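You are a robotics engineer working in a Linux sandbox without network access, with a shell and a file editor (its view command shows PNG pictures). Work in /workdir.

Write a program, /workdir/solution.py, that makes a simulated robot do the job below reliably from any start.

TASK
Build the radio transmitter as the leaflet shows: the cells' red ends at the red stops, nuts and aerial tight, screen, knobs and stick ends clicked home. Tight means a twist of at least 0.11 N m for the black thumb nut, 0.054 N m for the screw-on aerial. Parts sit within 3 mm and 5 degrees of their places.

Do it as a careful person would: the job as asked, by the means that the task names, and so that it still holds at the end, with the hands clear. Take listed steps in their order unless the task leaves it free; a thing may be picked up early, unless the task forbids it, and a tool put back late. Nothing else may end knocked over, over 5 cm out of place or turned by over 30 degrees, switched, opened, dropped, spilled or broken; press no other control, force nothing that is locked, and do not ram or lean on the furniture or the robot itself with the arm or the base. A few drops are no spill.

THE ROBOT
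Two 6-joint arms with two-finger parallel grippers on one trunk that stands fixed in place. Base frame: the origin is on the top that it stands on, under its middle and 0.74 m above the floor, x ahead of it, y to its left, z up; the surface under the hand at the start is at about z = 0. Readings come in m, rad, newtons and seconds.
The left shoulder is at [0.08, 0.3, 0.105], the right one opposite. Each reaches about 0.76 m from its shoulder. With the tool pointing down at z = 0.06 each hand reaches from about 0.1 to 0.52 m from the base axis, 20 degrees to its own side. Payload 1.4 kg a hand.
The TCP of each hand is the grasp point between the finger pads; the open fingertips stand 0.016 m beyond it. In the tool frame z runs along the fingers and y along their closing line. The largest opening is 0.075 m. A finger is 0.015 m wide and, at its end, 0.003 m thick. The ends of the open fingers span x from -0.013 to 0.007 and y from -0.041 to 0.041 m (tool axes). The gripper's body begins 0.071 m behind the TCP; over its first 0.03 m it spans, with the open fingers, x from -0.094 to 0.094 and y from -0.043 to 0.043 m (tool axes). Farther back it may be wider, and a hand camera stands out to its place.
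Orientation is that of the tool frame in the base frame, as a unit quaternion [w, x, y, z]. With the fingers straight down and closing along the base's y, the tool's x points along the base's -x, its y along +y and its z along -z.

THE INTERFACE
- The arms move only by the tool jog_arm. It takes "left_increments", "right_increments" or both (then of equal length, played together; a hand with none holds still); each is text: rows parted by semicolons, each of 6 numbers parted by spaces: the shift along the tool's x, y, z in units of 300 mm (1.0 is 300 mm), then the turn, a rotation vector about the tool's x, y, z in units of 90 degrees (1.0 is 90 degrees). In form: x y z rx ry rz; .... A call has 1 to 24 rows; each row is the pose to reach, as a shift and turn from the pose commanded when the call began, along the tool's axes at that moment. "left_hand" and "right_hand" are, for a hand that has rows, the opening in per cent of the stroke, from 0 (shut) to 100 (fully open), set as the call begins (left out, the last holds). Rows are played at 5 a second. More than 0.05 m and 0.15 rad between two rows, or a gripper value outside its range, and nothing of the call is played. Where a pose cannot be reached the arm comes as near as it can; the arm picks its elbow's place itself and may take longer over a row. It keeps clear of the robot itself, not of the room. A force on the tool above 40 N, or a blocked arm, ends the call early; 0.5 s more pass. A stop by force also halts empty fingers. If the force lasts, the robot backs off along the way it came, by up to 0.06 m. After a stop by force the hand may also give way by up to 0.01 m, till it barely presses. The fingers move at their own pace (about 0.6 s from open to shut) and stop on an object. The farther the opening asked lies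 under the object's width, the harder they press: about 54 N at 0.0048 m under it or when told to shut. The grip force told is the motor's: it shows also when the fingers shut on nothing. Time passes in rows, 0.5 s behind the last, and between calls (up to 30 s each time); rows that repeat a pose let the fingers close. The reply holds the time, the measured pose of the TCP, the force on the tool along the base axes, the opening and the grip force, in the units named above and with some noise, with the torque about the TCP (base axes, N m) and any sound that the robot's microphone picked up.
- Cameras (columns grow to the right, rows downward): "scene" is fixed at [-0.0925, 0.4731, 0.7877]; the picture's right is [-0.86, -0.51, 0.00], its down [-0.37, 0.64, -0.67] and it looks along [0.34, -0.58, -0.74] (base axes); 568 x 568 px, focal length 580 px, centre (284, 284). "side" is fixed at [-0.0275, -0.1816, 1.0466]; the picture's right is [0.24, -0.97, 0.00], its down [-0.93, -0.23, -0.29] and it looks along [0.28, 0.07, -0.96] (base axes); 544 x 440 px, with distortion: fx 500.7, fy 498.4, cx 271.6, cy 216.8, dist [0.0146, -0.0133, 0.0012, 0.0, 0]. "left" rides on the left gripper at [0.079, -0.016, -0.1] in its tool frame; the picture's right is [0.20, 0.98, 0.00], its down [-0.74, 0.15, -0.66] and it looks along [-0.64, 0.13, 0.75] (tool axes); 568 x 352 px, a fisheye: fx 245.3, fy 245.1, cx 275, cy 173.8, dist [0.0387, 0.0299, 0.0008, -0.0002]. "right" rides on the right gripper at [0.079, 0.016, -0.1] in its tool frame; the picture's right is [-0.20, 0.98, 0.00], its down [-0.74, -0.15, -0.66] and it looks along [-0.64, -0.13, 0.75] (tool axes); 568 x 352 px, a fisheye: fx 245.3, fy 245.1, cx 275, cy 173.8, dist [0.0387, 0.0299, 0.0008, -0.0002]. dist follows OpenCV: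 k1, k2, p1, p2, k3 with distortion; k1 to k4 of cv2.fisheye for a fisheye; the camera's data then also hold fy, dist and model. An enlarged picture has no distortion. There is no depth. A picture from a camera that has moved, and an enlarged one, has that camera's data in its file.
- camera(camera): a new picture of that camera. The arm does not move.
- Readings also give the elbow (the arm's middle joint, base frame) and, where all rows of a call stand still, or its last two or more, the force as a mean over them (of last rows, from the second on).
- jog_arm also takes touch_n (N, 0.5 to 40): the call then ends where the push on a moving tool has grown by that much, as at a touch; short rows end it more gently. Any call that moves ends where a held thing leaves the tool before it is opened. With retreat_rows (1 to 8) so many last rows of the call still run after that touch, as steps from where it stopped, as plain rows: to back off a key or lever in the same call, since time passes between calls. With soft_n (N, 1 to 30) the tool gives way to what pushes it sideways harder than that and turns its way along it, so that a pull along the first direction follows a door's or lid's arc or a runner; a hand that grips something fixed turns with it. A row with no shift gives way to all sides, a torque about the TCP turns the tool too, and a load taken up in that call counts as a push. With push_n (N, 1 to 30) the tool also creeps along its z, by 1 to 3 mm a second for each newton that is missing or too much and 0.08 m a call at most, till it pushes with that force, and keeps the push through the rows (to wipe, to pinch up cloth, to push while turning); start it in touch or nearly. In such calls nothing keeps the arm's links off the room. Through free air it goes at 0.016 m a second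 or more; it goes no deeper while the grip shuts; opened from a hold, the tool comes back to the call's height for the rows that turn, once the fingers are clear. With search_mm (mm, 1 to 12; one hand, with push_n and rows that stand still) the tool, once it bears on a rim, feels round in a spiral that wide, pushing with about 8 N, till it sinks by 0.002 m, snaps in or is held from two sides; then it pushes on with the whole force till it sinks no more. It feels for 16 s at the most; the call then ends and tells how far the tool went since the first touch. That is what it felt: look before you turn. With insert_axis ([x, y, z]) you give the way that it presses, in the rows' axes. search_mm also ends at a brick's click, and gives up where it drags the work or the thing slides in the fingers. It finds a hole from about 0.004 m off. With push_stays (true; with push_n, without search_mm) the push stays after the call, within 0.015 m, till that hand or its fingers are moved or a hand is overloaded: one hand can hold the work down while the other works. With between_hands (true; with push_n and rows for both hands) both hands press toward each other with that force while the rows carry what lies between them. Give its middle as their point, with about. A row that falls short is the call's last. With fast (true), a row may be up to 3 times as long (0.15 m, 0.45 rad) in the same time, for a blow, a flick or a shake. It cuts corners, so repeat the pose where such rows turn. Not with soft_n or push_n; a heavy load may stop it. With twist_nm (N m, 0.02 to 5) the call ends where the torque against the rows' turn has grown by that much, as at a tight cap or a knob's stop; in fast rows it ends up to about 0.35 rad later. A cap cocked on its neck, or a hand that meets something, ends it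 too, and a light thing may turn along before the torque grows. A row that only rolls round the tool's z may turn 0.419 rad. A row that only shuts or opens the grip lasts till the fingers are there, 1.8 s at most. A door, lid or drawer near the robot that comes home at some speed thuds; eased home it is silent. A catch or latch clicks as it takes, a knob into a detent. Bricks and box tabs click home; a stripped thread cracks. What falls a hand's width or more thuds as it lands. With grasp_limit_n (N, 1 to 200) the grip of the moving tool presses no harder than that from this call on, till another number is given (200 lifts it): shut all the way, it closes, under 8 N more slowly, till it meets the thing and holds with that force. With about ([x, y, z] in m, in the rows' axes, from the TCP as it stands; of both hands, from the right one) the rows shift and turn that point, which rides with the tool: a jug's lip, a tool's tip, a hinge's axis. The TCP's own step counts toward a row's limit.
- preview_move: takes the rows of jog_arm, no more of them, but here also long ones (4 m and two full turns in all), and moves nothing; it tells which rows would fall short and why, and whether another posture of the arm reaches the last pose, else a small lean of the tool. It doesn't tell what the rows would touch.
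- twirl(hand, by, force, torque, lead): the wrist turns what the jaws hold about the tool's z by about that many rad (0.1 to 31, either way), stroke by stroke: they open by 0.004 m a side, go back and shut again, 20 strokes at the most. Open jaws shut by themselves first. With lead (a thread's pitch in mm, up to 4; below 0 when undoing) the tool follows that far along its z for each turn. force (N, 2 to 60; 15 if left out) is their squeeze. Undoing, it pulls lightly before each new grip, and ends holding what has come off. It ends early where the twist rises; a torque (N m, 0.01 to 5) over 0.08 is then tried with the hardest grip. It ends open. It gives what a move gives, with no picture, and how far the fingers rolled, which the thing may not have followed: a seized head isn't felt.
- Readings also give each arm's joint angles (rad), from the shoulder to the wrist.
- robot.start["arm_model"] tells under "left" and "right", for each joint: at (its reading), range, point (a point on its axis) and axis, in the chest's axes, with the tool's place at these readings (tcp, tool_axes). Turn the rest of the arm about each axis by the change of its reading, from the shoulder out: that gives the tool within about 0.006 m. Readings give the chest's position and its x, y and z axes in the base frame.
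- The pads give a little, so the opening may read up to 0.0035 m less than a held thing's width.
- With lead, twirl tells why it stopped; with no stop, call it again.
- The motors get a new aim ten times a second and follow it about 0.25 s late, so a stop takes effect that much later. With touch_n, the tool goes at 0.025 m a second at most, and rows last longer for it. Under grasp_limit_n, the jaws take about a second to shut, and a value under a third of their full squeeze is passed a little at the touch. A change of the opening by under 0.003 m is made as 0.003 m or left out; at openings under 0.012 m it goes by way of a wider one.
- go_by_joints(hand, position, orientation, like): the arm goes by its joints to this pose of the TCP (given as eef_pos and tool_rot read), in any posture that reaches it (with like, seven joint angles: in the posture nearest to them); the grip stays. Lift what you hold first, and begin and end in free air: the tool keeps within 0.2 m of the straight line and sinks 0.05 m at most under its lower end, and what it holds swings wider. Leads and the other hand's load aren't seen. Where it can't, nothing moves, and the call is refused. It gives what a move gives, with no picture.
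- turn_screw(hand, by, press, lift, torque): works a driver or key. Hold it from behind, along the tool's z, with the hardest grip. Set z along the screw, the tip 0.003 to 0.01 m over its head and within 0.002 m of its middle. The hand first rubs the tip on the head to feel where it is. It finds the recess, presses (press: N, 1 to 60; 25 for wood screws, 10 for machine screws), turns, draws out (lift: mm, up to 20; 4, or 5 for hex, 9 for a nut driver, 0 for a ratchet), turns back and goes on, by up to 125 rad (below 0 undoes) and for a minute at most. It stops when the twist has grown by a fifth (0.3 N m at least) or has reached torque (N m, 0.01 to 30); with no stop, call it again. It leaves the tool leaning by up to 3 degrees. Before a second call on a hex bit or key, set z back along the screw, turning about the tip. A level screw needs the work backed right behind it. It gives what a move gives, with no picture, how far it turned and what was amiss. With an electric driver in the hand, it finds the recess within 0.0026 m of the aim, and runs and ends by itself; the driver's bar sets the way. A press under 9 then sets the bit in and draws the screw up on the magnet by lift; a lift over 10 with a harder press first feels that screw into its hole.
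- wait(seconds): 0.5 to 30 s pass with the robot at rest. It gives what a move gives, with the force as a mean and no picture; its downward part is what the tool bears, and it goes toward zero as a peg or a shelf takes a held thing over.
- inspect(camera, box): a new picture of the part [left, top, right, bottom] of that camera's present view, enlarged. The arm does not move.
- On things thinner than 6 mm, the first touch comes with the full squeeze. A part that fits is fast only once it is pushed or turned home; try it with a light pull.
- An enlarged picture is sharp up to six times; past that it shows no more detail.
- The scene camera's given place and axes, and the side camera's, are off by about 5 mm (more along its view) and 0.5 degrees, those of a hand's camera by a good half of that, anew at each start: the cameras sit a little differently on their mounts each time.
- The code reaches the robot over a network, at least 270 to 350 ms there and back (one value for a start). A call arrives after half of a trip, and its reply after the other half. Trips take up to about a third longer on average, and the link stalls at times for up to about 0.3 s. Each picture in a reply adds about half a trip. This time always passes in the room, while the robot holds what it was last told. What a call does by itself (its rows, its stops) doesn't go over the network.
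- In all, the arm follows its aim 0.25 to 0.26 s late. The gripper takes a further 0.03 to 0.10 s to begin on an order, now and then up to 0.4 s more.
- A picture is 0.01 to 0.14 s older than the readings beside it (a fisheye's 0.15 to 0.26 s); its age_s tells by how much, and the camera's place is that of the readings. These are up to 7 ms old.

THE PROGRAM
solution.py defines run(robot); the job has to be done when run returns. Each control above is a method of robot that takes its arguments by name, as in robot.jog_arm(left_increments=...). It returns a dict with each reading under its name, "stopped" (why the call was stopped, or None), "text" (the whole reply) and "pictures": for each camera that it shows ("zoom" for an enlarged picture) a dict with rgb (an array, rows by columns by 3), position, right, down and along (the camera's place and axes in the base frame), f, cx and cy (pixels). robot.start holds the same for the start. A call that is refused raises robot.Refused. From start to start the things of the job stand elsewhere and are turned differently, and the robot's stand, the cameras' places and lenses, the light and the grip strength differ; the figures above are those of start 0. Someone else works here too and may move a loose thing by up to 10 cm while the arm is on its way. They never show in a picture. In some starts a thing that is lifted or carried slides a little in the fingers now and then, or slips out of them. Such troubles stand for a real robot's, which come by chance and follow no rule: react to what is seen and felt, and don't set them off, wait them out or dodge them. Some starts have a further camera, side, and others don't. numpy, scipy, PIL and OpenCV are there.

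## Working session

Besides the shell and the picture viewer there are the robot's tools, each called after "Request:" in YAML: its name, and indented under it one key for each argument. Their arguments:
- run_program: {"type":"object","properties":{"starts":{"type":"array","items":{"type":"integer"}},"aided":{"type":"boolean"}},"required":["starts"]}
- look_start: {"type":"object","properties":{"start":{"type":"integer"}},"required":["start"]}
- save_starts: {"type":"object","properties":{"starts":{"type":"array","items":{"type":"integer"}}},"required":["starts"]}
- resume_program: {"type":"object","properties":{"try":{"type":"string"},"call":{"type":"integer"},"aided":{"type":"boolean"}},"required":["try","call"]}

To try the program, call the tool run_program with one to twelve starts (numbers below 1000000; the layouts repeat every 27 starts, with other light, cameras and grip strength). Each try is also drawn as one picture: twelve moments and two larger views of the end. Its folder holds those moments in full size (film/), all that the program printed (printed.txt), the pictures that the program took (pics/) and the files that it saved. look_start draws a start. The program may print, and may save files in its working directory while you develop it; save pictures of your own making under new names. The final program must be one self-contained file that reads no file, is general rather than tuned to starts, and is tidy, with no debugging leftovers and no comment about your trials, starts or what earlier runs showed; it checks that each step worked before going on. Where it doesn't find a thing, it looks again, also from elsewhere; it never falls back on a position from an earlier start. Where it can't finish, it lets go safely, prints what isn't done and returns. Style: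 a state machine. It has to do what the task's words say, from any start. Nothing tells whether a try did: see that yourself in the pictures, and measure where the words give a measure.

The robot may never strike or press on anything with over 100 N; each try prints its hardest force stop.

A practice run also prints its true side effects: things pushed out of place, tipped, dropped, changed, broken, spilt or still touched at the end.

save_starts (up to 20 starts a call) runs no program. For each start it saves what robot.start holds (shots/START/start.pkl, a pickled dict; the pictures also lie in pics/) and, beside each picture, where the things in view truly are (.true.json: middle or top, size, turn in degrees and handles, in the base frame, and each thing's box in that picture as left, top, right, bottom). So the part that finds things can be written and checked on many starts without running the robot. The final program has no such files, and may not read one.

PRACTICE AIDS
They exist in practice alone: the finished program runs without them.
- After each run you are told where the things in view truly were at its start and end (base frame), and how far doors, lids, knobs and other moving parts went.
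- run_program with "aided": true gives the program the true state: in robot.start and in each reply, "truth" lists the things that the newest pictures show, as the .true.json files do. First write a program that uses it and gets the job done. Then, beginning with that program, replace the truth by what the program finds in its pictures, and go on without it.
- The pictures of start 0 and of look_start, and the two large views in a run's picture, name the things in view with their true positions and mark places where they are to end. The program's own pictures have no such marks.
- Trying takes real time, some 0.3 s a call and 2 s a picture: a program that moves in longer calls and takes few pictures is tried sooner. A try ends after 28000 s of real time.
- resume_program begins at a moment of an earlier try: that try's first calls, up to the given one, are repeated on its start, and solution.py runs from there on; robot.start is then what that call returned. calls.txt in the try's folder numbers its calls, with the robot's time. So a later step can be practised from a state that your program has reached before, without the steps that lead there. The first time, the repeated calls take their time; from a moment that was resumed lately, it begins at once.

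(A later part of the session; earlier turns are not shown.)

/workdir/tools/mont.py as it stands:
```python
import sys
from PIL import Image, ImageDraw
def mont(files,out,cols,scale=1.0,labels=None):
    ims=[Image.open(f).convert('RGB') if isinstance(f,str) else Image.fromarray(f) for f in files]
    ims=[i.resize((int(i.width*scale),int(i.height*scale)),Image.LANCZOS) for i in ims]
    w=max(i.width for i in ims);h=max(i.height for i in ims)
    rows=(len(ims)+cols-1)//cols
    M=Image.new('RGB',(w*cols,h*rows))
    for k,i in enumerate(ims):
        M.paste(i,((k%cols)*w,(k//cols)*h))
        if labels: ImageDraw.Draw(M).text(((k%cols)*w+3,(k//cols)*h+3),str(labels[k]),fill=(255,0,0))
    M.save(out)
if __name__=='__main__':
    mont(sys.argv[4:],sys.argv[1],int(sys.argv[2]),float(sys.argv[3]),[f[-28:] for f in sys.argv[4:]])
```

```bash
cd /workdir; ls runs; cat runs/*_start2/printed.txt; for s in 1 3; do head -1 $(ls -d runs/*_start$s | tail -1)/printed.txt; tail -1 $(ls -d runs/*_start$s | tail -1)/printed.txt; done
```

```text
003_start1
004_start1
004_start2
004_start3
/workdir/runs/004_start2 2 1798215928.3289998
0.8103170394897461 time_s: 0.9
left_eef_pos: [0.3983, 0.2962, 0.1163]
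left_tool_rot: [-0.004, 0.001, 1.0, -0.004]
left_force: [0.5, 0.5, -0.1]
left_torque: [-0.01, 0.0, -0.04]
left_opening: 0.075
left_grip_force: 0.0
left_joint angles: [0.007, 0.442, 0.0, 1.321, 1.389, 1.564, 0.005]
left_elbow: [0.193, 0.299, 0.3438]
right_eef_pos: [0.396, -0.2976, 0.1422]
right_tool_rot: [-0.01, -0.001, 1.0, 0.001]
right_force: [-5.1, -0.1, -2.0]
right_torque: [-0.01, -0.04, -0.03]
right_opening: 0.075
right_grip_force: 0.0
right_joint angles: [0.005, 0.454, 0.0, 1.201, 1.506, 1.569, 0.005]
right_elbow: [0.196, -0.2989, 0.342]
right joints allow a turn about the tool's z of: [2.094, -2.094]
chest position: [-0.0, -0.0, 0.1052]
chest axes: [[1.0, 0.0, 0.0], [0.0, 1.0, 0.0], [0.0, 0.0, 1.0]] ['stopped', 'text', 'time_s', 'left_eef_pos', 'left_tool_rot', 'left_force', 'left_torque', 'left_opening', 'left_grip_force', 'left_joint angles', 'left_elbow', 'right_eef_pos', 'right_tool_rot', 'right_force', 'right_torque', 'right_opening', 'right_grip_force', 'right_joint angles', 'right_elbow', "right joints allow a turn about the tool's z of", 'chest position', 'chest axes', 'pictures'] []
cmd [0 0 0] [0. 0. 0.] got [-0.4991  0.5992 -0.1088] [ 0.   -0.11 -0.  ] F [-1.9, -0.3, -0.1] [-0.02, 0.02, 0.0] q [0.007, 0.452, 0.0, 1.201, 1.504, 1.569, 0.005] dt 1.0 real 0.78
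cmd [20.  0.  0.] [0. 0. 0.] got [18.8951  0.0373  0.4402] [-0.    0.57  0.  ] F [4.8, 0.1, 1.6] [0.0, 0.05, -0.01] q [0.009, 0.379, 0.0, 1.309, 1.482, 1.569, 0.005] dt 1.0 real 0.88
cmd [1. 0. 0.] [0. 0. 0.] got [ 1.605   0.0036 -0.1551] [-0.    0.23  0.  ] F [1.7, -0.4, 1.4] [0.03, 0.04, 0.02] q [0.007, 0.375, 0.0, 1.314, 1.482, 1.569, 0.005] dt 1.1 real 0.54
cmd [1. 0. 0.] [0. 0. 0.] got [0.0965 0.1    0.1033] [0. 0. 0.] F [1.5, -0.2, 1.4] [-0.02, 0.03, 0.02] q [0.009, 0.375, 0.0, 1.314, 1.484, 1.569, 0.005] dt 1.0 real 0.67
cmd [1. 0. 0.] [0. 0. 0.] got [ 1.1032 -0.2976 -0.0653] [ 0.   -0.11 -0.  ] F [1.3, 0.3, 0.7] [0.0, 0.0, -0.01] q [0.007, 0.37, 0.0, 1.321, 1.48, 1.569, 0.005] dt 1.0 real 0.71
cmd [1. 0. 0.] [0. 0. 0.] got [1.4771 0.6015 0.7459] [ 0.    0.11 -0.11] F [0.9, -0.3, 1.4] [0.0, 0.01, 0.0] q [0.009, 0.365, 0.0, 1.333, 1.475, 1.569, 0.005] dt 1.0 real 1.42
cmd [-1. -0. -0.] [0. 0. 0.] got [ 0.0108 -0.2994 -0.3004] [-0.   -0.    0.11] F [-1.3, -0.1, -0.2] [-0.03, -0.02, 0.01] q [0.009, 0.365, 0.0, 1.332, 1.477, 1.569, 0.005] dt 1.0 real 0.57
cmd [-1. -0. -0.] [0. 0. 0.] got [-1.0834 -0.0011 -0.5349] [ 0.   -0.23 -0.11] F [-1.9, 0.9, -1.0] [0.0, -0.01, 0.01] q [0.009, 0.365, 0.0, 1.328, 1.477, 1.569, 0.005] dt 1.0 real 0.54
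cmd [-1. -0. -0.] [0. 0. 0.] got [-0.4874 -0.3012 -0.4144] [-0.   -0.23  0.11] F [-2.5, -0.7, -0.9] [0.04, 0.01, 0.01] q [0.007, 0.365, 0.0, 1.325, 1.477, 1.569, 0.005] dt 1.0 real 0.58
cmd [-1. -0. -0.] [0. 0. 0.] got [-1.2894 -0.3018 -0.4317] [-0.   -0.11  0.11] F [-4.2, 0.0, -1.7] [0.03, -0.01, -0.03] q [0.007, 0.37, 0.0, 1.316, 1.478, 1.569, 0.005] dt 1.0 real 0.79
cmd [-1. -0. -0.] [0. 0. 0.] got [-1.4864  0.4012 -0.632 ] [ 0.   -0.11 -0.11] F [-1.8, -0.4, -0.9] [0.02, -0.07, 0.03] q [0.007, 0.374, 0.0, 1.307, 1.48, 1.569, 0.005] dt 1.0 real 1.31
cmd [-1. -0. -0.] [0. 0. 0.] got [-1.1102  0.1968  0.4783] [0. 0. 0.] F [-1.4, 0.4, -1.2] [0.02, 0.04, -0.01] q [0.009, 0.379, 0.0, 1.304, 1.478, 1.569, 0.005] dt 1.0 real 0.50
cmd [-1. -0. -0.] [0. 0. 0.] got [-0.3883  0.2004 -0.6075] [ 0.    0.   -0.11] F [-1.6, -0.4, -0.5] [-0.02, -0.02, -0.01] q [0.009, 0.379, 0.0, 1.3, 1.482, 1.569, 0.005] dt 1.0 real 0.53
cmd [-1. -0. -0.] [0. 0. 0.] got [-1.8224 -0.3096  1.1632] [-0.   -0.    0.11] F [-1.6, -0.1, -0.5] [-0.01, -0.01, -0.02] q [0.009, 0.387, 0.0, 1.293, 1.482, 1.569, 0.005] dt 1.0 real 0.54
cmd [-1. -0. -0.] [0. 0. 0.] got [-0.4925 -0.7004 -0.3113] [-0.   -0.    0.11] F [-5.0, 1.5, -2.5] [0.0, -0.04, -0.02] q [0.005, 0.391, 0.0, 1.288, 1.485, 1.569, 0.005] dt 1.0 real 0.67
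cmd [-1. -0. -0.] [0. 0. 0.] got [-1.2917  0.4008 -0.4251] [ 0.    0.   -0.11] F [-0.6, 0.2, -1.0] [0.0, 0.03, -0.01] q [0.007, 0.394, 0.0, 1.281, 1.485, 1.569, 0.005] dt 1.1 real 1.21
cmd [-1. -0. -0.] [0. 0. 0.] got [-1.0144  0.2966  0.6805] [0. 0. 0.] F [-1.3, -0.6, -0.5] [0.01, -0.01, -0.01] q [0.007, 0.4, 0.0, 1.276, 1.487, 1.569, 0.005] dt 1.0 real 0.79
cmd [-1. -0. -0.] [0. 0. 0.] got [-0.9896 -0.101  -0.5201] [0. 0. 0.] F [-2.3, 0.5, -1.5] [0.02, -0.01, 0.01] q [0.007, 0.403, 0.0, 1.269, 1.489, 1.569, 0.005] dt 1.0 real 0.76
cmd [-1. -0. -0.] [0. 0. 0.] got [-1.0072  0.6974  0.2813] [ 0.    0.   -0.11] F [-3.3, 0.1, -3.5] [0.02, -0.03, 0.04] q [0.009, 0.408, 0.0, 1.264, 1.491, 1.569, 0.005] dt 1.0 real 0.78
cmd [-1. -0. -0.] [0. 0. 0.] got [-0.8874 -0.6026 -0.5191] [0. 0. 0.] F [-1.7, -0.2, -0.8] [-0.02, 0.0, -0.01] q [0.009, 0.41, 0.0, 1.258, 1.492, 1.569, 0.005] dt 1.0 real 0.80
cmd [-10.  -0.  -0.] [0. 0. 0.] got [-9.3341  0.4595  1.5146] [0. 0. 0.] F [-5.8, -0.7, -1.7] [-0.02, -0.01, 0.01] q [0.009, 0.454, 0.0, 1.203, 1.506, 1.569, 0.005] dt 1.0 real 1.23
cmd [ 0. 20.  0.] [0. 0. 0.] got [-0.7774 18.7968  0.1228] [-0.   -0.    0.11] F [-1.8, -0.1, -0.5] [0.0, 0.02, 0.04] q [0.058, 0.461, 0.0, 1.192, 1.51, 1.569, 0.056] dt 1.0 real 0.70
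cmd [0. 1. 0.] [0. 0. 0.] got [-0.2923  0.2002 -0.4055] [0. 0. 0.] F [-1.1, -0.8, -1.4] [0.01, -0.02, 0.0] q [0.058, 0.461, 0.0, 1.19, 1.51, 1.569, 0.056] dt 1.0 real 0.62
cmd [0. 1. 0.] [0. 0. 0.] got [-0.2032  1.5996 -0.0008] [0. 0. 0.] F [0.4, -0.2, 1.9] [0.01, 0.02, 0.04] q [0.063, 0.461, 0.0, 1.19, 1.51, 1.569, 0.061] dt 1.1 real 0.55
cmd [0. 1. 0.] [0. 0. 0.] got [-0.3917  0.9002 -0.5061] [0. 0. 0.] F [-3.6, 0.8, -0.5] [-0.01, 0.0, 0.01] q [0.065, 0.466, 0.0, 1.182, 1.515, 1.569, 0.063] dt 1.0 real 0.54
cmd [0. 1. 0.] [0. 0. 0.] got [-0.2014  1.6998 -0.1006] [0. 0. 0.] F [-2.3, -0.5, -0.8] [-0.01, 0.0, 0.01] q [0.07, 0.466, 0.0, 1.182, 1.513, 1.567, 0.066] dt 1.0 real 1.07
cmd [-0. -1. -0.] [0. 0. 0.] got [ 0.0038 -0.8998 -0.1018] [-0.   -0.    0.11] F [0.4, -0.7, 0.6] [0.0, -0.02, -0.03] q [0.066, 0.464, 0.0, 1.182, 1.513, 1.569, 0.066] dt 1.0 real 0.53
cmd [-0. -1. -0.] [0. 0. 0.] got [-0.102  -0.5002  0.097 ] [0. 0. 0.] F [-0.5, 0.0, 0.8] [0.01, -0.02, -0.01] q [0.065, 0.464, 0.0, 1.182, 1.513, 1.569, 0.065] dt 1.0 real 0.58
cmd [-0. -1. -0.] [0. 0. 0.] got [-0.1   -0.5   -0.003] [0. 0. 0.] F [-0.1, 0.2, 0.3] [0.03, 0.04, 0.01] q [0.063, 0.464, 0.0, 1.182, 1.513, 1.569, 0.063] dt 1.0 real 0.55
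cmd [-0. -1. -0.] [0. 0. 0.] got [ 0.     -0.1    -0.0002] [ 0.    0.   -0.11] F [0.4, -0.6, 0.2] [0.01, 0.0, -0.03] q [0.063, 0.464, 0.0, 1.182, 1.513, 1.569, 0.063] dt 1.0 real 0.51
cmd [-0. -1. -0.] [0. 0. 0.] got [ 0.2974 -1.7     0.3026] [0. 0. 0.] F [0.3, 0.1, -0.5] [-0.02, 0.01, 0.03] q [0.059, 0.464, 0.0, 1.183, 1.513, 1.569, 0.058] dt 1.1 real 1.07
cmd [-0. -1. -0.] [0. 0. 0.] got [ 0.0032 -1.6    -0.0032] [0. 0. 0.] F [0.3, 0.3, -0.3] [0.02, -0.02, -0.04] q [0.056, 0.464, 0.0, 1.185, 1.513, 1.569, 0.054] dt 1.0 real 0.50
cmd [-0. -1. -0.] [0. 0. 0.] got [-0.1    -0.0002 -0.002 ] [0. 0. 0.] F [0.5, 1.2, 0.7] [-0.04, 0.01, -0.03] q [0.056, 0.464, 0.0, 1.185, 1.513, 1.569, 0.054] dt 1.0 real 0.51
cmd [-0. -1. -0.] [0. 0. 0.] got [ 0.2052 -1.5994 -0.0991] [0. 0. 0.] F [0.3, -0.6, 0.2] [0.0, -0.01, -0.04] q [0.051, 0.464, 0.0, 1.185, 1.513, 1.569, 0.051] dt 1.0 real 0.56
cmd [-0. -1. -0.] [0. 0. 0.] got [-0.0008 -1.6004  0.1968] [-0.    0.11  0.  ] F [-1.4, -0.6, -0.5] [0.01, 0.01, -0.04] q [0.047, 0.464, 0.0, 1.185, 1.513, 1.569, 0.045] dt 1.0 real 0.62
cmd [-0. -1. -0.] [0. 0. 0.] got [-0.1    -0.0002 -0.0022] [0. 0. 0.] F [-0.5, 0.2, 0.4] [-0.01, -0.02, -0.03] q [0.047, 0.464, 0.0, 1.185, 1.513, 1.569, 0.045] dt 1.0 real 1.09
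cmd [-0. -1. -0.] [0. 0. 0.] got [-0.0012 -1.6004  0.1968] [0. 0. 0.] F [-0.3, 1.2, -0.6] [0.03, -0.03, 0.01] q [0.042, 0.464, 0.0, 1.185, 1.513, 1.569, 0.042] dt 1.0 real 0.54
cmd [-0. -1. -0.] [0. 0. 0.] got [ 0.101  -0.4998  0.0012] [0. 0. 0.] F [-4.5, -0.3, -2.3] [-0.01, -0.03, -0.04] q [0.042, 0.464, 0.0, 1.185, 1.515, 1.569, 0.04] dt 1.1 real 0.70
cmd [-0. -1. -0.] [0. 0. 0.] got [-0.2809 -1.7992 -0.71  ] [ 0.   -0.11 -0.  ] F [5.0, 1.4, 2.3] [0.01, 0.02, -0.02] q [0.037, 0.464, 0.0, 1.183, 1.513, 1.569, 0.035] dt 1.1 real 0.60
cmd [-0. -1. -0.] [0. 0. 0.] got [ 0.2965 -0.2998  0.2054] [-0.    0.11  0.  ] F [-0.4, 0.5, -0.4] [-0.01, -0.01, 0.0] q [0.037, 0.464, 0.0, 1.183, 1.515, 1.569, 0.035] dt 1.0 real 0.54
cmd [ -0. -10.  -0.] [0. 0. 0.] got [-0.2867 -8.701   0.1761] [0. 0. 0.] F [-1.6, 0.3, -0.1] [0.0, 0.01, -0.03] q [0.014, 0.464, 0.0, 1.185, 1.515, 1.569, 0.012] dt 1.0 real 1.26
cmd [ 0.  0. 20.] [0. 0. 0.] got [ 0.7228 -0.2415 21.7207] [-0.    0.57  0.  ] F [4.3, 0.5, 1.1] [0.02, 0.02, -0.03] q [0.012, 0.457, 0.0, 1.283, 1.431, 1.569, 0.01] dt 1.0 real 0.74
cmd [0. 0. 1.] [0. 0. 0.] got [-1.0235 -0.8036  0.766 ] [ 0.   -0.23 -0.  ] F [1.6, 0.6, 1.4] [0.05, 0.01, -0.02] q [0.01, 0.459, 0.0, 1.283, 1.428, 1.569, 0.009] dt 1.0 real 0.71
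cmd [0. 0. 1.] [0. 0. 0.] got [ 0.4638 -0.2016  1.3131] [-0.    0.23  0.  ] F [1.8, 1.4, 0.8] [-0.01, 0.01, -0.03] q [0.01, 0.459, 0.0, 1.29, 1.424, 1.569, 0.009] dt 1.0 real 0.72
cmd [0. 0. 1.] [0. 0. 0.] got [-0.0128 -0.0008  0.3998] [ 0.   -0.23 -0.  ] F [5.4, 1.2, 1.5] [-0.02, 0.08, 0.0] q [0.01, 0.456, 0.0, 1.295, 1.419, 1.569, 0.009] dt 1.1 real 0.72
cmd [0. 0. 1.] [0. 0. 0.] got [0.2971 0.0004 0.1084] [-0.    0.11  0.  ] F [1.5, 0.0, 0.3] [0.0, 0.05, 0.0] q [0.01, 0.457, 0.0, 1.295, 1.421, 1.569, 0.009] dt 1.0 real 1.45
cmd [-0. -0. -1.] [0. 0. 0.] got [0. 0. 0.] [0. 0. 0.] F [1.0, 0.8, 0.5] [-0.01, 0.06, 0.01] q [0.01, 0.456, 0.0, 1.295, 1.421, 1.569, 0.009] dt 1.0 real 0.69
cmd [-0. -0. -1.] [0. 0. 0.] got [0.1999 0.0004 0.006 ] [-0.    0.11  0.  ] F [-0.6, 0.1, -0.1] [-0.02, -0.02, 0.01] q [0.01, 0.457, 0.0, 1.295, 1.421, 1.569, 0.009] dt 1.0 real 0.71
cmd [-0. -0. -1.] [0. 0. 0.] got [ 0.2065 -0.0992 -0.1937] [0. 0. 0.] F [-0.8, 0.1, -0.8] [0.01, -0.03, -0.03] q [0.01, 0.456, 0.0, 1.295, 1.422, 1.569, 0.009] dt 1.0 real 0.80
cmd [-0. -0. -1.] [0. 0. 0.] got [-0.1741 -0.0988 -0.8062] [ 0.   -0.11 -0.  ] F [0.1, -0.9, -0.8] [0.0, -0.04, -0.01] q [0.01, 0.456, 0.0, 1.292, 1.424, 1.569, 0.009] dt 1.0 real 0.78
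cmd [-0. -0. -1.] [0. 0. 0.] got [-0.2401  0.1035 -2.0079] [ 0.   -0.11 -0.  ] F [-0.3, 1.4, -0.3] [-0.05, -0.02, -0.01] q [0.01, 0.456, 0.0, 1.283, 1.431, 1.569, 0.009] dt 1.0 real 1.31
cmd [-0. -0. -1.] [0. 0. 0.] got [-0.7409  0.0027 -2.1216] [ 0.   -0.11 -0.  ] F [-1.1, -0.3, -0.8] [-0.02, -0.04, 0.02] q [0.01, 0.457, 0.0, 1.274, 1.436, 1.569, 0.009] dt 1.0 real 0.70
cmd [-0. -0. -1.] [0. 0. 0.] got [ 0.103  -0.1996 -0.0978] [0. 0. 0.] F [-3.4, 0.0, -1.4] [0.0, -0.01, -0.03] q [0.009, 0.457, 0.0, 1.274, 1.436, 1.569, 0.009] dt 1.1 real 0.71
cmd [-0. -0. -1.] [0. 0. 0.] got [ 0.9109 -0.3974 -0.3773] [-0.    0.11  0.  ] F [-0.2, 0.9, -1.7] [0.01, -0.02, -0.03] q [0.009, 0.456, 0.0, 1.272, 1.442, 1.569, 0.007] dt 1.0 real 0.69
cmd [-0. -0. -1.] [0. 0. 0.] got [-0.2665  0.1018 -1.2077] [0. 0. 0.] F [-2.7, 0.9, -1.2] [0.02, -0.05, 0.04] q [0.009, 0.457, 0.0, 1.267, 1.445, 1.569, 0.007] dt 1.0 real 0.78
cmd [-0. -0. -1.] [0. 0. 0.] got [-0.5552  0.1021 -1.616 ] [ 0.   -0.23 -0.  ] F [-2.0, 0.3, 0.1] [-0.05, -0.01, -0.03] q [0.009, 0.456, 0.0, 1.26, 1.449, 1.569, 0.007] dt 1.0 real 1.40
cmd [-0. -0. -1.] [0. 0. 0.] got [ 0.8122 -0.1974 -0.4811] [-0.    0.11  0.  ] F [-0.8, 0.2, -1.2] [-0.02, -0.05, -0.01] q [0.009, 0.456, 0.0, 1.26, 1.452, 1.569, 0.007] dt 1.0 real 0.66
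cmd [-0. -0. -1.] [0. 0. 0.] got [-0.0582 -0.097  -1.6023] [0. 0. 0.] F [-0.3, 0.6, -1.6] [0.03, -0.04, -0.02] q [0.009, 0.456, 0.0, 1.253, 1.459, 1.569, 0.007] dt 1.0 real 0.76
cmd [-0. -0. -1.] [0. 0. 0.] got [-0.5564  0.4023 -1.7142] [ 0.   -0.11 -0.  ] F [-0.8, 0.6, -1.0] [-0.02, -0.01, 0.02] q [0.009, 0.456, 0.0, 1.246, 1.463, 1.569, 0.007] dt 1.1 real 0.70
cmd [-0. -0. -1.] [0. 0. 0.] got [ 0.4177 -0.4978 -0.6912] [0. 0. 0.] F [-1.5, 0.7, 0.1] [0.04, 0.0, -0.03] q [0.009, 0.456, 0.0, 1.243, 1.466, 1.569, 0.005] dt 1.0 real 0.78
cmd [ -0.  -0. -10.] [0. 0. 0.] got [  1.3466   0.123  -10.2704] [ 0.   -0.11 -0.  ] F [-2.0, -1.2, -0.8] [0.0, -0.03, 0.04] q [0.009, 0.457, 0.0, 1.201, 1.508, 1.569, 0.005] dt 1.0 real 1.36
cmd [0 0 0] [5.7296 0.     0.    ] got [-1.569  -1.0005 -1.3369] [ 5.39 -0.22  0.06] F [1.0, 0.2, 0.6] [0.04, 0.05, 0.01] q [0.047, 0.461, 0.0, 1.192, 1.511, 1.663, 0.047] dt 1.0 real 0.76
cmd [0 0 0] [-0.573 -0.    -0.   ] got [0.0961 0.2178 0.1825] [-0.11 -0.   -0.  ] F [0.6, -1.3, 0.5] [0.03, -0.01, -0.01] q [0.047, 0.461, 0.0, 1.192, 1.511, 1.662, 0.047] dt 1.0 real 0.80
cmd [0 0 0] [-0.573 -0.    -0.   ] got [ 0.6001 -0.1975  0.0287] [-0.34  0.12  0.11] F [-1.7, 1.2, 0.7] [-0.04, 0.0, -0.02] q [0.042, 0.461, 0.0, 1.192, 1.513, 1.653, 0.042] dt 1.0 real 0.87
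cmd [0 0 0] [-0.573 -0.    -0.   ] got [-0.4789  1.1114 -1.107 ] [-0.57 -0.   -0.12] F [2.5, 1.0, 1.6] [-0.01, 0.03, -0.03] q [0.042, 0.464, 0.0, 1.185, 1.517, 1.644, 0.04] dt 1.2 real 0.85
cmd [0 0 0] [-0.573 -0.    -0.   ] got [0.2638 0.1339 1.8007] [-0.57  0.23 -0.01] F [-4.7, 0.6, -2.5] [-0.03, -0.05, -0.01] q [0.037, 0.464, 0.0, 1.19, 1.513, 1.634, 0.037] dt 1.0 real 1.13
cmd [0 0 0] [-0.573 -0.    -0.   ] got [-0.3946 -0.4131 -0.1835] [-0.46 -0.11  0.11] F [-1.2, 0.5, -0.6] [-0.04, 0.02, -0.01] q [0.031, 0.464, 0.0, 1.189, 1.513, 1.625, 0.031] dt 1.1 real 0.75
cmd [0 0 0] [-0.573 -0.    -0.   ] got [ 0.7995 -0.4987  0.0456] [-0.8   0.23  0.1 ] F [-5.1, 1.4, -2.9] [-0.01, -0.07, -0.05] q [0.026, 0.464, 0.0, 1.19, 1.515, 1.613, 0.026] dt 1.1 real 0.81
cmd [0 0 0] [-2.2918 -0.     -0.    ] got [-1.0597  0.3382 -1.5436] [-1.95 -0.34 -0.02] F [-2.1, -0.5, -0.7] [-0.01, 0.02, -0.02] q [0.01, 0.464, 0.0, 1.182, 1.517, 1.58, 0.012] dt 1.0 real 0.58
cmd [0 0 0] [0.     5.7296 0.    ] got [ 0.6844 -0.6957  0.7194] [-0.23  0.57 -0.  ] F [-1.3, 0.5, -0.4] [0.0, -0.06, 0.0] q [0.007, 0.469, 0.0, 1.178, 1.524, 1.574, 0.009] dt 1.0 real 0.55
cmd [0 0 0] [-0.    -0.573 -0.   ] got [-0.5088  0.0022  0.2849] [-0.11 -0.23 -0.12] F [4.0, 0.5, 1.3] [-0.05, 0.01, -0.02] q [0.007, 0.469, 0.0, 1.18, 1.52, 1.573, 0.007] dt 1.1 real 1.28
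cmd [0 0 0] [-0.    -0.573 -0.   ] got [-0.0286  0.3022  1.099 ] [0. 0. 0.] F [2.2, -0.1, 0.7] [-0.03, 0.01, -0.04] q [0.007, 0.468, 0.0, 1.187, 1.515, 1.573, 0.007] dt 1.0 real 0.69
cmd [0 0 0] [-0.    -0.573 -0.   ] got [0.3973 0.1002 0.1102] [ 0.   -0.57 -0.11] F [2.2, -0.2, 1.3] [-0.03, 0.03, 0.02] q [0.009, 0.454, 0.0, 1.206, 1.499, 1.573, 0.007] dt 1.0 real 0.70
cmd [0 0 0] [-0.    -0.573 -0.   ] got [0.6947 0.202  0.3108] [ 0.   -0.69  0.  ] F [2.4, 0.6, 0.1] [-0.02, 0.05, 0.0] q [0.009, 0.438, 0.0, 1.227, 1.48, 1.573, 0.007] dt 1.0 real 0.57
cmd [0 0 0] [-0.    -0.573 -0.   ] got [-0.7996 -0.0018 -0.1032] [ 0.  -0.8  0. ] F [4.8, -0.6, 1.1] [-0.01, 0.07, -0.03] q [0.009, 0.429, 0.0, 1.237, 1.468, 1.573, 0.007] dt 1.1 real 0.58
cmd [0 0 0] [-0.    -0.573 -0.   ] got [0.102  0.0006 0.199 ] [-0.    0.11 -0.  ] F [1.3, -0.1, 1.1] [0.02, 0.02, 0.0] q [0.009, 0.429, 0.0, 1.237, 1.468, 1.573, 0.007] dt 1.0 real 1.06
cmd [0 0 0] [-0.     -2.2918 -0.    ] got [ 1.     -0.3982 -0.1072] [-0.11 -2.52  0.  ] F [2.4, -0.6, 0.8] [-0.01, 0.06, 0.0] q [0.007, 0.379, 0.0, 1.302, 1.408, 1.571, 0.003] dt 1.0 real 0.74
cmd [0 0 0] [0.     0.     5.7296] got [0.1544 1.3003 1.0934] [ 0.03 -0.    5.39] F [4.3, 0.0, 1.1] [-0.01, 0.05, 0.05] q [0.0, 0.377, 0.0, 1.309, 1.403, 1.571, 0.091] dt 1.0 real 0.58
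cmd [0 0 0] [-0.    -0.    -0.573] got [ 0.0903 -0.1088 -0.0052] [-0.    0.   -0.11] F [0.0, -0.7, -0.3] [-0.03, -0.02, 0.02] q [-0.002, 0.377, 0.0, 1.309, 1.403, 1.569, 0.089] dt 1.0 real 0.53
cmd [0 0 0] [-0.    -0.    -0.573] got [-0.027  -0.2988  0.0001] [-0.13  0.01 -0.45] F [-0.1, 0.5, -0.3] [-0.02, -0.01, -0.02] q [-0.002, 0.377, 0.0, 1.309, 1.403, 1.569, 0.08] dt 1.0 real 0.60
cmd [0 0 0] [-0.    -0.    -0.573] got [-0.7483  0.9655 -0.456 ] [-0.03 -0.34 -0.69] F [-3.3, -0.1, -1.4] [-0.01, -0.01, -0.05] q [0.003, 0.375, 0.0, 1.309, 1.401, 1.569, 0.073] dt 1.0 real 1.14
cmd [0 0 0] [-0.    -0.    -0.573] got [ 0.3409 -1.5258 -0.9305] [ 0.11  0.11 -0.46] F [-1.5, -0.2, -1.6] [0.03, -0.05, -0.02] q [0.0, 0.375, 0.0, 1.307, 1.405, 1.571, 0.063] dt 1.0 real 0.72
cmd [0 0 0] [-0.    -0.    -0.573] got [ 0.1623  1.0921 -0.1052] [-0.02 -0.11 -0.69] F [3.9, -0.9, 1.6] [0.0, 0.06, -0.01] q [0.003, 0.374, 0.0, 1.307, 1.403, 1.571, 0.054] dt 1.0 real 0.70
cmd [0 0 0] [-0.    -0.    -0.573] got [-0.2387 -0.8892  0.1109] [-0.01  0.   -0.23] F [-0.7, 0.1, -1.5] [-0.02, -0.05, -0.01] q [0.002, 0.375, 0.0, 1.306, 1.403, 1.571, 0.049] dt 1.0 real 0.70
cmd [0 0 0] [-0.     -0.     -2.2918] got [ 0.0513 -0.8031 -0.206 ] [-0.07  0.01 -2.29] F [1.7, -0.2, 0.7] [-0.01, 0.0, -0.03] q [0.005, 0.374, 0.0, 1.306, 1.403, 1.569, 0.01] dt 1.0 real 0.69
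1.6719017028808594 taken ['stopped', 'text', 'taken', 'pictures']
1.0969722270965576 4.51 times; it has an f, cx and cy of its own {'position': array([ 0.3124, -0.2808,  0.2366]), 'right': array([0.2099, 0.9776, 0.0129]), 'down': array([ 0.6985, -0.1592,  0.6976]), 'along': array([ 0.6841, -0.1375, -0.7164]), 'f': 1105.7, 'cx': 357.1, 'cy': 398.9, 'age_s': 0.23, 'rgb': (568, 568, 3)}
0.5602462291717529 right hand would fall short: row 1, 2, 3 (row 1: the arm would meet the robot's body; short by 0.04 m and 0.0 rad; no clear posture reaches the last pose from here) ['stopped', 'text', 'right hand would fall short', 'pictures']
0.6922414302825928 time_s: 90.0
left_eef_pos: [0.3982, 0.2964, 0.1163]
left_tool_rot: [-0.005, 0.001, 1.0, -0.004]
left_force: [-0.1, -0.5, -0.8]
left_mean force: [0.4, 0.23, -0.21]
left_torque: [-0.01, 0.04, 0.02]
left_opening: 0.075
left_grip_force: 0.0
left_joint angles: [0.007, 0.442, 0.0, 1.321, 1.389, 1.564, 0.005]
left_elbow: [0.193, 0.299, 0.3438]
right_eef_pos: [0.3964, -0.2979, 0.1412]
right_tool_rot: [0.029, 0.003, 1.0, 0.001]
right_force: [0.7, 0.8, 0.3]
right_mean force: [0.12, -0.31, -0.02]
right_torque: [0.01, 0.02, 0.02]
right_opening: 0.075
right_grip_force: 0.2
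right_joint angles: [0.005, 0.375, 0.0, 1.306, 1.403, 1.569, 0.01]
right_elbow: [0.1771, -0.2992, 0.351]
chest position: [-0.0, -0.0, 0.1052]
chest axes: [[1.0, 0.0, 0.0], [0.0, 1.0, 0.0], [0.0, 0.0, 1.0]] ['stopped', 'text', 'time_s', 'left_eef_pos', 'left_tool_rot', 'left_force', 'left_mean force', 'left_torque', 'left_opening', 'left_grip_force', 'left_joint angles', 'left_elbow', 'right_eef_pos', 'right_tool_rot', 'right_force', 'right_mean force', 'right_torque', 'right_opening', 'right_grip_force', 'right_joint angles', 'right_elbow', 'chest position', 'chest axes', 'pictures']
0.8742284774780273 time_s: 91.2
left_eef_pos: [0.3982, 0.2964, 0.1163]
left_tool_rot: [-0.005, 0.001, 1.0, -0.004]
left_force: [-0.2, 0.4, 0.4]
left_torque: [0.0, 0.01, -0.01]
left_opening: 0.075
left_grip_force: 0.1
left_joint angles: [0.007, 0.442, 0.0, 1.321, 1.389, 1.564, 0.005]
left_elbow: [0.193, 0.299, 0.3438]
right_eef_pos: [0.3016, -0.299, 0.1497]
right_tool_rot: [0.001, 0.003, 1.0, 0.0]
right_force: [2.1, 0.4, 0.8]
right_torque: [-0.02, 0.01, -0.04]
right_opening: 0.075
right_grip_force: 0.0
right_joint angles: [0.003, 0.052, 0.0, 1.672, 1.415, 1.571, 0.009]
right_elbow: [0.0939, -0.2999, 0.3691]
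chest position: [-0.0, -0.0, 0.1052]
chest axes: [[1.0, 0.0, 0.0], [0.0, 1.0, 0.0], [0.0, 0.0, 1.0]] ['stopped', 'text', 'time_s', 'left_eef_pos', 'left_tool_rot', 'left_force', 'left_torque', 'left_opening', 'left_grip_force', 'left_joint angles', 'left_elbow', 'right_eef_pos', 'right_tool_rot', 'right_force', 'right_torque', 'right_opening', 'right_grip_force', 'right_joint angles', 'right_elbow', 'chest position', 'chest axes', 'pictures']
1798215999.9004574
/workdir/runs/004_start1 2 1798215928.7360108
1798215997.7094436
/workdir/runs/004_start3 2 1798215928.6516693
1798216000.8869214
```

```bash
cd /workdir; mkdir -p src
python3 - <<'E'
import pickle,numpy as np
from scipy.spatial.transform import Rotation as Rot
np.set_printoptions(suppress=True,precision=4,linewidth=150)
for s in (0,1,2,20):
    st=pickle.load(open(f'shots/{s}/start.pkl','rb'))
    for h in('left','right'):
        am=st['arm_model'][h];p=st['pictures'][h]
        R=np.array(am['tool_axes']).T;t=np.array(am['tcp'])+[0,0,.105]
        Rc=np.array([p['right'],p['down'],p['along']]).T
        q=st[h+'_tool_rot'];Rq=Rot.from_quat(q[1:]+q[:1]).as_matrix()
        # zero configuration
        P=np.array(am['point']);A=np.array(am['axis']);at=am['at']
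        P=np.vstack([P,am['tcp']]);Rt=R.copy()
        for j in (6,5,4,3,1,0):
            ang=-(at[j]-(np.pi/2 if j==5 else 0))
            M=Rot.from_rotvec(A[j]/np.linalg.norm(A[j])*ang).as_matrix()
            P[j+1:]=(P[j+1:]-P[j])@M.T+P[j];A[j+1:]=A[j+1:]@M.T;Rt=M@Rt
        print(s,h,R.T@(p['position']-t),np.degrees(Rot.from_matrix(R.T@Rc).as_rotvec()),'chk',np.degrees(Rot.from_matrix(R.T@Rq).magnitude()).round(2))
        if s in(0,20): print(P.T,A.T,Rt,sep='\n')
E
```

```text
0 left [ 0.0784 -0.017  -0.1008] [-34.4109 -27.9686  74.7348] chk 0.05
[[ 0.06    0.08    0.08    0.08    0.02   -0.0195  0.02    0.064 ]
 [ 0.3     0.3     0.3     0.3     0.2999  0.3     0.3     0.3   ]
 [-0.0409  0.      0.      0.264   0.509   0.583   0.6183  0.7494]]
[[ 0.     -0.      0.     -0.     -0.     -1.     -0.    ]
 [ 0.      1.      0.      1.      1.     -0.     -0.0001]
 [-1.      0.      0.      0.     -0.     -0.0001 -1.    ]]
[[ 1.      0.      0.    ]
 [-0.      1.      0.0001]
 [-0.     -0.      1.    ]]
0 right [ 0.0785  0.0166 -0.1001] [-29.5567 -36.2415  96.8323] chk 0.11
[[ 0.06    0.08    0.08    0.08    0.02   -0.0195  0.02    0.0641]
 [-0.3    -0.2999 -0.2999 -0.3    -0.3    -0.2999 -0.3    -0.3   ]
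 [-0.0409  0.      0.      0.264   0.509   0.5831  0.6183  0.7493]]
[[ 0.      0.0001  0.      0.0001  0.0001  1.      0.0001]
 [ 0.      1.      0.      1.      1.     -0.0001 -0.    ]
 [ 1.      0.      0.      0.     -0.     -0.0001  1.    ]]
[[ 1.      0.0002  0.0001]
 [-0.0002  1.     -0.    ]
 [-0.0001  0.      1.    ]]
1 left [ 0.0781 -0.0167 -0.1009] [-34.3041 -27.9456  74.6988] chk 0.03
1 right [ 0.0789  0.0169 -0.1001] [-29.463  -36.2395  96.8338] chk 0.08
2 left [ 0.0783 -0.0164 -0.1008] [-34.318  -27.9623  74.7638] chk 0.03
2 right [ 0.0789  0.0166 -0.1001] [-29.4312 -36.2547  96.8707] chk 0.09
20 left [ 0.0779 -0.0163 -0.1009] [-34.2565 -27.9123  74.7628] chk 0.11
[[ 0.06    0.08    0.08    0.0799  0.02   -0.0195  0.0201  0.064 ]
 [ 0.3     0.2999  0.2999  0.3     0.3     0.3001  0.3     0.3   ]
 [-0.0409  0.      0.      0.264   0.5091  0.5831  0.6184  0.7494]]
[[ 0.      0.      0.      0.      0.     -1.     -0.0001]
 [ 0.      1.      0.      1.      1.      0.      0.    ]
 [-1.      0.      0.     -0.     -0.      0.0001 -1.0001]]
[[ 1.      0.0001  0.0001]
 [-0.0001  1.     -0.    ]
 [-0.0001 -0.      1.0001]]
20 right [ 0.0786  0.0166 -0.1002] [-29.3951 -36.2125  96.8682] chk 0.05
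[[ 0.06    0.08    0.08    0.08    0.02   -0.0196  0.0199  0.0639]
 [-0.3    -0.3    -0.3    -0.3    -0.2999 -0.3    -0.3    -0.3   ]
 [-0.0409  0.      0.      0.2641  0.5091  0.5831  0.6184  0.7494]]
[[ 0.     -0.      0.     -0.     -0.      1.     -0.0001]
 [ 0.      1.      0.      1.      1.      0.      0.    ]
 [ 1.      0.      0.      0.      0.      0.0001  1.    ]]
[[ 1.      0.     -0.0001]
 [-0.      1.      0.    ]
 [ 0.     -0.      1.    ]]
```

```bash
cd /workdir; python3 - <<'E'
import pickle,numpy as np
from scipy.spatial.transform import Rotation as Rot
np.set_printoptions(suppress=True,precision=5,linewidth=150)
for h in('left','right'):
    X=[];Y=[];Z=[]
    for s in range(27):
        st=pickle.load(open(f'shots/{s}/start.pkl','rb'))
        am=st['arm_model'][h];p=st['pictures'][h]
        R=np.array(am['tool_axes']).T;t=np.array(st[h+'_eef_pos'])
        Rc=np.array([p['right'],p['down'],p['along']]).T
        q=st[h+'_tool_rot'];Rq=Rot.from_quat(q[1:]+q[:1]).as_matrix()
        X.append(np.r_[Rq.T@(p['position']-t),np.degrees(Rot.from_matrix(Rq.T@Rc).as_rotvec())])
        Y.append(np.r_[R.T@(p['position']-t),np.degrees(Rot.from_matrix(R.T@Rc).as_rotvec())])
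        Z.append(np.r_[np.array(am['tcp'])+[0,0,.105]-t,p['f'],p['cx'],p['cy'],p['dist']])
    for a in X,Y,Z: print(h,np.mean(a,0),np.std(a,0))
E
```

```text
left [  0.07856  -0.01641  -0.10085 -34.37285 -27.94536  74.71658] [0.00034 0.00056 0.00019 0.05614 0.04822 0.06452]
left [  0.07856  -0.01632  -0.10086 -34.3323  -27.97376  74.70293] [0.00036 0.00056 0.0002  0.04748 0.03536 0.0554 ]
left [ -0.00003  -0.00001  -0.      245.3     275.      173.8       0.0387    0.0299    0.0008   -0.0002 ] [0.00012 0.0001  0.00009 0.      0.      0.      0.      0.      0.      0.     ]
right [  0.07875   0.01652  -0.10014 -29.46237 -36.27227  96.81457] [0.00034 0.00035 0.00018 0.08426 0.06502 0.0695 ]
right [  0.07877   0.01647  -0.10013 -29.49019 -36.25686  96.81799] [0.0003  0.00032 0.00014 0.05346 0.03726 0.05621]
right [  0.00001   0.00003   0.00001 245.3     275.      173.8       0.0387    0.0299    0.0008   -0.0002 ] [0.00009 0.00008 0.00008 0.      0.      0.      0.      0.      0.      0.     ]
```

```bash
cd /workdir; cat > src/dev.py <<'E'
"""development helpers (kinematics, crude motion, cameras)"""
import numpy as np, pickle, cv2, time
from scipy.spatial.transform import Rotation as Rot
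np.set_printoptions(precision=4, suppress=True, linewidth=170)
def rot(v): return cv2.Rodrigues(np.asarray(v, float))[0]
def rvec(R): return Rot.from_matrix(R).as_rotvec()
def Rx(a): return rot([a, 0, 0])
def Ry(a): return rot([0, a, 0])
def Rz(a): return rot([0, 0, a])
def T(R=None, p=(0, 0, 0)):
    M = np.eye(4); M[:3, 3] = p
    if R is not None: M[:3, :3] = R
    return M
def inv(M): return T(M[:3, :3].T, -M[:3, :3].T @ M[:3, 3])
def ap(M, P): return np.asarray(P) @ M[:3, :3].T + M[:3, 3]
DOWN = np.diag([-1., 1, -1])
BASE = {'left': np.array([.06, .3, .105]), 'right': np.array([.06, -.3, .105])}
LIM = np.array([[-2.58, 2.58], [-1.536, 2.059], [.035, 3.054], [-1.536, 1.536], [-1.536, 1.536], [-2.059, 2.059]])
def fk(h, q, all=False):
    F = [T(Rz(q[0]), BASE[h])]
    F.append(F[-1] @ T(Ry(q[1]), (.02, 0, 0)))
    F.append(F[-1] @ T(Ry(q[2]), (0, 0, .264)))
    F.append(F[-1] @ T(Ry(q[3]), (-.06, 0, .245)))
    F.append(F[-1] @ T(Rx(q[4]), (0, 0, .074)))
    F.append(F[-1] @ T(Rz(q[5])))
    F.append(F[-1] @ T(None, (.044, 0, .1664)))
    return F if all else F[-1]
def ik(h, M):
    R = M[:3, :3]; W = M[:3, 3] - R @ [.044, 0, .1664] - BASE[h]
    q0 = np.arctan2(W[1], W[0]); S = Rz(-q0) @ R
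    q4 = -np.arcsin(np.clip(S[1, 2], -1, 1)); pitch = np.arctan2(S[0, 2], S[2, 2]) % (2 * np.pi)
    q5 = np.arctan2(S[1, 0], S[1, 1])
    r = np.hypot(W[0], W[1]) - .02 - .074 * np.sin(pitch); z = W[2] - .074 * np.cos(pitch)
    L2 = np.hypot(.06, .245); c = (r * r + z * z - .264 ** 2 - L2 ** 2) / (2 * .264 * L2)
    if abs(c) > 1: return None
    e = np.arccos(c); q1 = np.arctan2(r, z) - np.arctan2(L2 * np.sin(e), .264 + L2 * c); q2 = e + np.arctan2(.06, .245)
    return np.array([q0, q1, q2, pitch - q1 - q2, q4, q5])
def okq(q, m=.03): return q is not None and np.all(q > LIM[:, 0] + m) and np.all(q < LIM[:, 1] - m)
MOUNT = {'left': T(rot(np.radians([-34.35, -27.96, 74.71])), (.07856, -.0164, -.10085)), 'right': T(rot(np.radians([-29.475, -36.265, 96.816])), (.07876, .0165, -.10014))}
def campose(p): 
    R = np.array([p['right'], p['down'], p['along']]).T; u, _, v = np.linalg.svd(R)
    return T(u @ v, p['position'])
def project(p, P, C=None):
    X = ap(inv(campose(p) if C is None else C), np.atleast_2d(P)); x = X[:, :2] / X[:, 2:]
    if p.get('model') == 'fisheye':
        r = np.maximum(np.hypot(X[:, 0], X[:, 1]), 1e-9); t = np.arctan2(r, X[:, 2]); k = p['dist']
        x = X[:, :2] * (t * (1 + k[0] * t**2 + k[1] * t**4 + k[2] * t**6 + k[3] * t**8) / r)[:, None]
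    elif p.get('model') == 'radial':
        r2 = (x ** 2).sum(1)[:, None]; k = p['dist']; x = x * (1 + k[0] * r2 + k[1] * r2 ** 2)
    return x * [p['f'], p.get('fy', p['f'])] + [p['cx'], p['cy']]
class Bot:
    def __init__(s, robot):
        s.robot = robot; s.r = robot.start; s.log = []
    def pose(s, h):
        q = s.r[h + '_tool_rot']
        return T(Rot.from_quat([q[1], q[2], q[3], q[0]]).as_matrix(), s.r[h + '_eef_pos'])
    def rows(s, h, Ms, **k):
        I = inv(s.pose(h)); out = []
        for M in Ms:
            D = I @ M; out.append(' '.join('%.6f' % v for v in np.r_[D[:3, 3] / .3, rvec(D[:3, :3]) / (np.pi / 2)]))
        s.r = s.robot.jog_arm(**{h + '_increments': ';'.join(out)}, **k); return s.r
    def line(s, h, M, step=.04, **k):
        A = s.pose(h); w = rvec(A[:3, :3].T @ M[:3, :3]); d = M[:3, 3] - A[:3, 3]
        n = int(max(1, np.ceil(np.linalg.norm(d) / step), np.ceil(np.linalg.norm(w) / .14)))
        return s.rows(h, [T(A[:3, :3] @ rot(w * i / n), A[:3, 3] + d * i / n) for i in range(1, n + 1)], **k)
    def joints(s, h, M):
        q = Rot.from_matrix(M[:3, :3]).as_quat()
        s.r = s.robot.go_by_joints(hand=h, position=M[:3, 3].tolist(), orientation=[q[3], q[0], q[1], q[2]]); return s.r
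    def zoom(s, cam, uv, half, tag=None):
        r = s.robot.inspect(camera=cam, box=[int(uv[0] - half), int(uv[1] - half), int(uv[0] + half), int(uv[1] + half)])
        p = r['pictures']['zoom']; p['cam'] = cam; p['tag'] = tag; p['reading'] = {k: v for k, v in s.r.items() if k not in ('pictures', 'text', 'truth')}
        s.log.append(p); return p
    def shot(s, cam, tag=None):
        p = s.robot.camera(camera=cam)['pictures'][cam]; p['cam'] = cam; p['tag'] = tag; p['reading'] = {k: v for k, v in s.r.items() if k not in ('pictures', 'text', 'truth')}
        s.log.append(p); return p
    def save(s): pickle.dump(s.log, open('log.pkl', 'wb'))
E
cat > solution.py <<'E'
import sys; sys.path.insert(0, '/workdir/src')
from dev import *
def run(robot):
    b = Bot(robot); tr = robot.start['truth']; P0 = robot.start['pictures']
    for h in BASE: print(h, ik(h, b.pose(h)), b.r[h + '_joint angles'])
    park = {h: T(Rz(s * 1.0) @ DOWN, BASE[h] * [1, 1, 0] + Rz(s * 1.0) @ [.25, 0, .16]) for h, s in (('left', 1), ('right', -1))}
    for h in BASE: b.joints(h, park[h])
    for cam in ('scene', 'side'):
        b.shot(cam, 'all')
        for t in tr:
            c = np.array(t['centre']); uv = project(P0[cam], c)[0]
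            half = max(48, P0[cam]['f'] * max(t['size']) * .68 / np.linalg.norm(c - P0[cam]['position']))
            if t['name'] in ('transmitter back shell', 'transmitter face shell', 'main board', 'display screen', 'red stick gimbal'):
                try: b.zoom(cam, uv, half, t)
                except robot.Refused as e: print(e)
    seen = set()
    aerial = dict(name='aerial', centre=[.52, -.21, .007], size=[.06] * 3)
    for t in tr[::-1]:
        if t['name'] in seen: continue
        seen.add(t['name']); c = np.array(t['centre'])
        h = min(BASE, key=lambda h: np.linalg.norm(BASE[h][:2] - c[:2]))
        az = np.arctan2(*(c - BASE[h])[1::-1])
        for yaw in (-1.4, 0, 1.4):
            for tilt in (0, -.25, .25, -.5):
                R = Rz(az + yaw) @ DOWN @ Ry(tilt)
                big = max(t['size']) > .1
                M = T(R, c - R @ [.03 if big else .012, 0, .10 if big else .06]);  M[2, 3] = max(M[2, 3], .085)
                if okq(ik(h, M)): break
            else: continue
            try:
                up = b.pose(h); up[2, 3] = max(up[2, 3], .13); b.line(h, up)
                M2 = M.copy(); M2[2, 3] = max(M[2, 3], .13)
                if okq(ik(h, M2)): b.joints(h, M2)
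                else: continue
                b.line(h, M)
                b.r = robot.wait(seconds=.5)
                C = b.pose(h) @ MOUNT[h]; uv = project(P0[h], c, C)[0]
                half = max(48, 245 * max(t['size']) * .8 / np.linalg.norm(c - C[:3, 3]))
                b.zoom(h, uv, half, t)
            except robot.Refused as e: print(t['name'], e)
    b.save()
E
```

```text
(no output)
```

Request:
run_program:
  starts: [1]
  aided: true

```text
start 1: the program ran to its end; ended at 160 s after 151 calls; force stops 0; side effects: none; picture: runs/005_start1/film.png
truly, at the start (base frame, m): transmitter back shell middle [0.291, 0.053, 0.026], turned -90.0 degrees; transmitter face shell middle [0.416, 0.235, 0.019], turned 3.0 degrees; main board middle [0.131, 0.159, 0.019], turned 18.0 degrees; radio module middle [0.489, -0.257, 0.023], turned -103.0 degrees; red stick gimbal middle [0.473, 0.081, 0.025], turned 80.0 degrees; toggle unit middle [0.161, 0.013, 0.026], turned -42.0 degrees; green round cell middle [0.145, -0.141, 0.012], turned -11.0 degrees; blue stick gimbal middle [0.28, 0.305, 0.025], turned 121.0 degrees; toggle unit middle [0.437, -0.019, 0.026], turned -22.0 degrees; green round cell middle [0.294, -0.129, 0.009], turned 110.0 degrees; display screen middle [0.37, -0.114, 0.01], turned 134.0 degrees; black thumb nut middle [0.426, -0.177, 0.009], turned -102.0 degrees; silver stick end middle [0.119, -0.233, 0.007], turned -80.0 degrees; yellow knob middle [0.485, -0.11, 0.008], turned -98.0 degrees; black thumb nut middle [0.337, -0.232, 0.009], turned -11.0 degrees; silver stick end middle [0.311, -0.326, 0.007], turned -44.0 degrees
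truly, at the end (base frame, m): transmitter back shell middle [0.291, 0.053, 0.026], turned -90.0 degrees; transmitter face shell middle [0.416, 0.235, 0.019], turned 3.0 degrees; main board middle [0.131, 0.159, 0.019], turned 18.0 degrees; radio module middle [0.489, -0.257, 0.023], turned -103.0 degrees; red stick gimbal middle [0.473, 0.081, 0.025], turned 80.0 degrees; toggle unit middle [0.161, 0.013, 0.026], turned -42.0 degrees; green round cell middle [0.145, -0.141, 0.012], turned -11.0 degrees; blue stick gimbal middle [0.28, 0.305, 0.025], turned 121.0 degrees; toggle unit middle [0.437, -0.019, 0.026], turned -22.0 degrees; green round cell middle [0.294, -0.129, 0.009], turned 110.0 degrees; display screen middle [0.411, -0.049, 0.01], turned 155.0 degrees; black thumb nut middle [0.426, -0.177, 0.009], turned -102.0 degrees; silver stick end middle [0.119, -0.233, 0.007], turned -80.0 degrees; yellow knob middle [0.485, -0.11, 0.008], turned -98.0 degrees; black thumb nut middle [0.337, -0.232, 0.009], turned -11.0 degrees; silver stick end middle [0.311, -0.326, 0.007], turned -44.0 degrees
left [-0.0077  0.4386  1.3222  1.3988  0.0041 -0.0076] [0.007, 0.438, 0.0, 1.323, 1.398, 1.567, 0.007]
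right [ 0.0056  0.4507  1.2867  1.4282 -0.0042  0.0075] [0.005, 0.452, 0.0, 1.286, 1.429, 1.567, 0.009]
red stick gimbal it found no way there; nothing moved
main board -65 is not a number from 0 to 352
main board -70 is not a number from 0 to 352
main board -67 is not a number from 0 to 352
transmitter face shell -103 is not a number from 0 to 352
transmitter face shell -102 is not a number from 0 to 352
transmitter face shell -104 is not a number from 0 to 352
transmitter back shell -101 is not a number from 0 to 352
transmitter back shell -102 is not a number from 0 to 352
```

```bash
cd /workdir; python3 - <<'E'
import pickle,sys
sys.path.insert(0,'tools')
from mont import mont
L=pickle.load(open('runs/005_start1/log.pkl','rb'))
print(len(L))
H=[(i,p) for i,p in enumerate(L) if p['cam'] in('left','right')]
lab=lambda i,p:f"{i} {p['tag']['name']} f={p['f']}"
for k in range(0,len(H),12): mont([p['rgb'] for i,p in H[k:k+12]],f'view/h{k//12}.png',4,.8,[lab(*x) for x in H[k:k+12]])
E
```

```text
29
```

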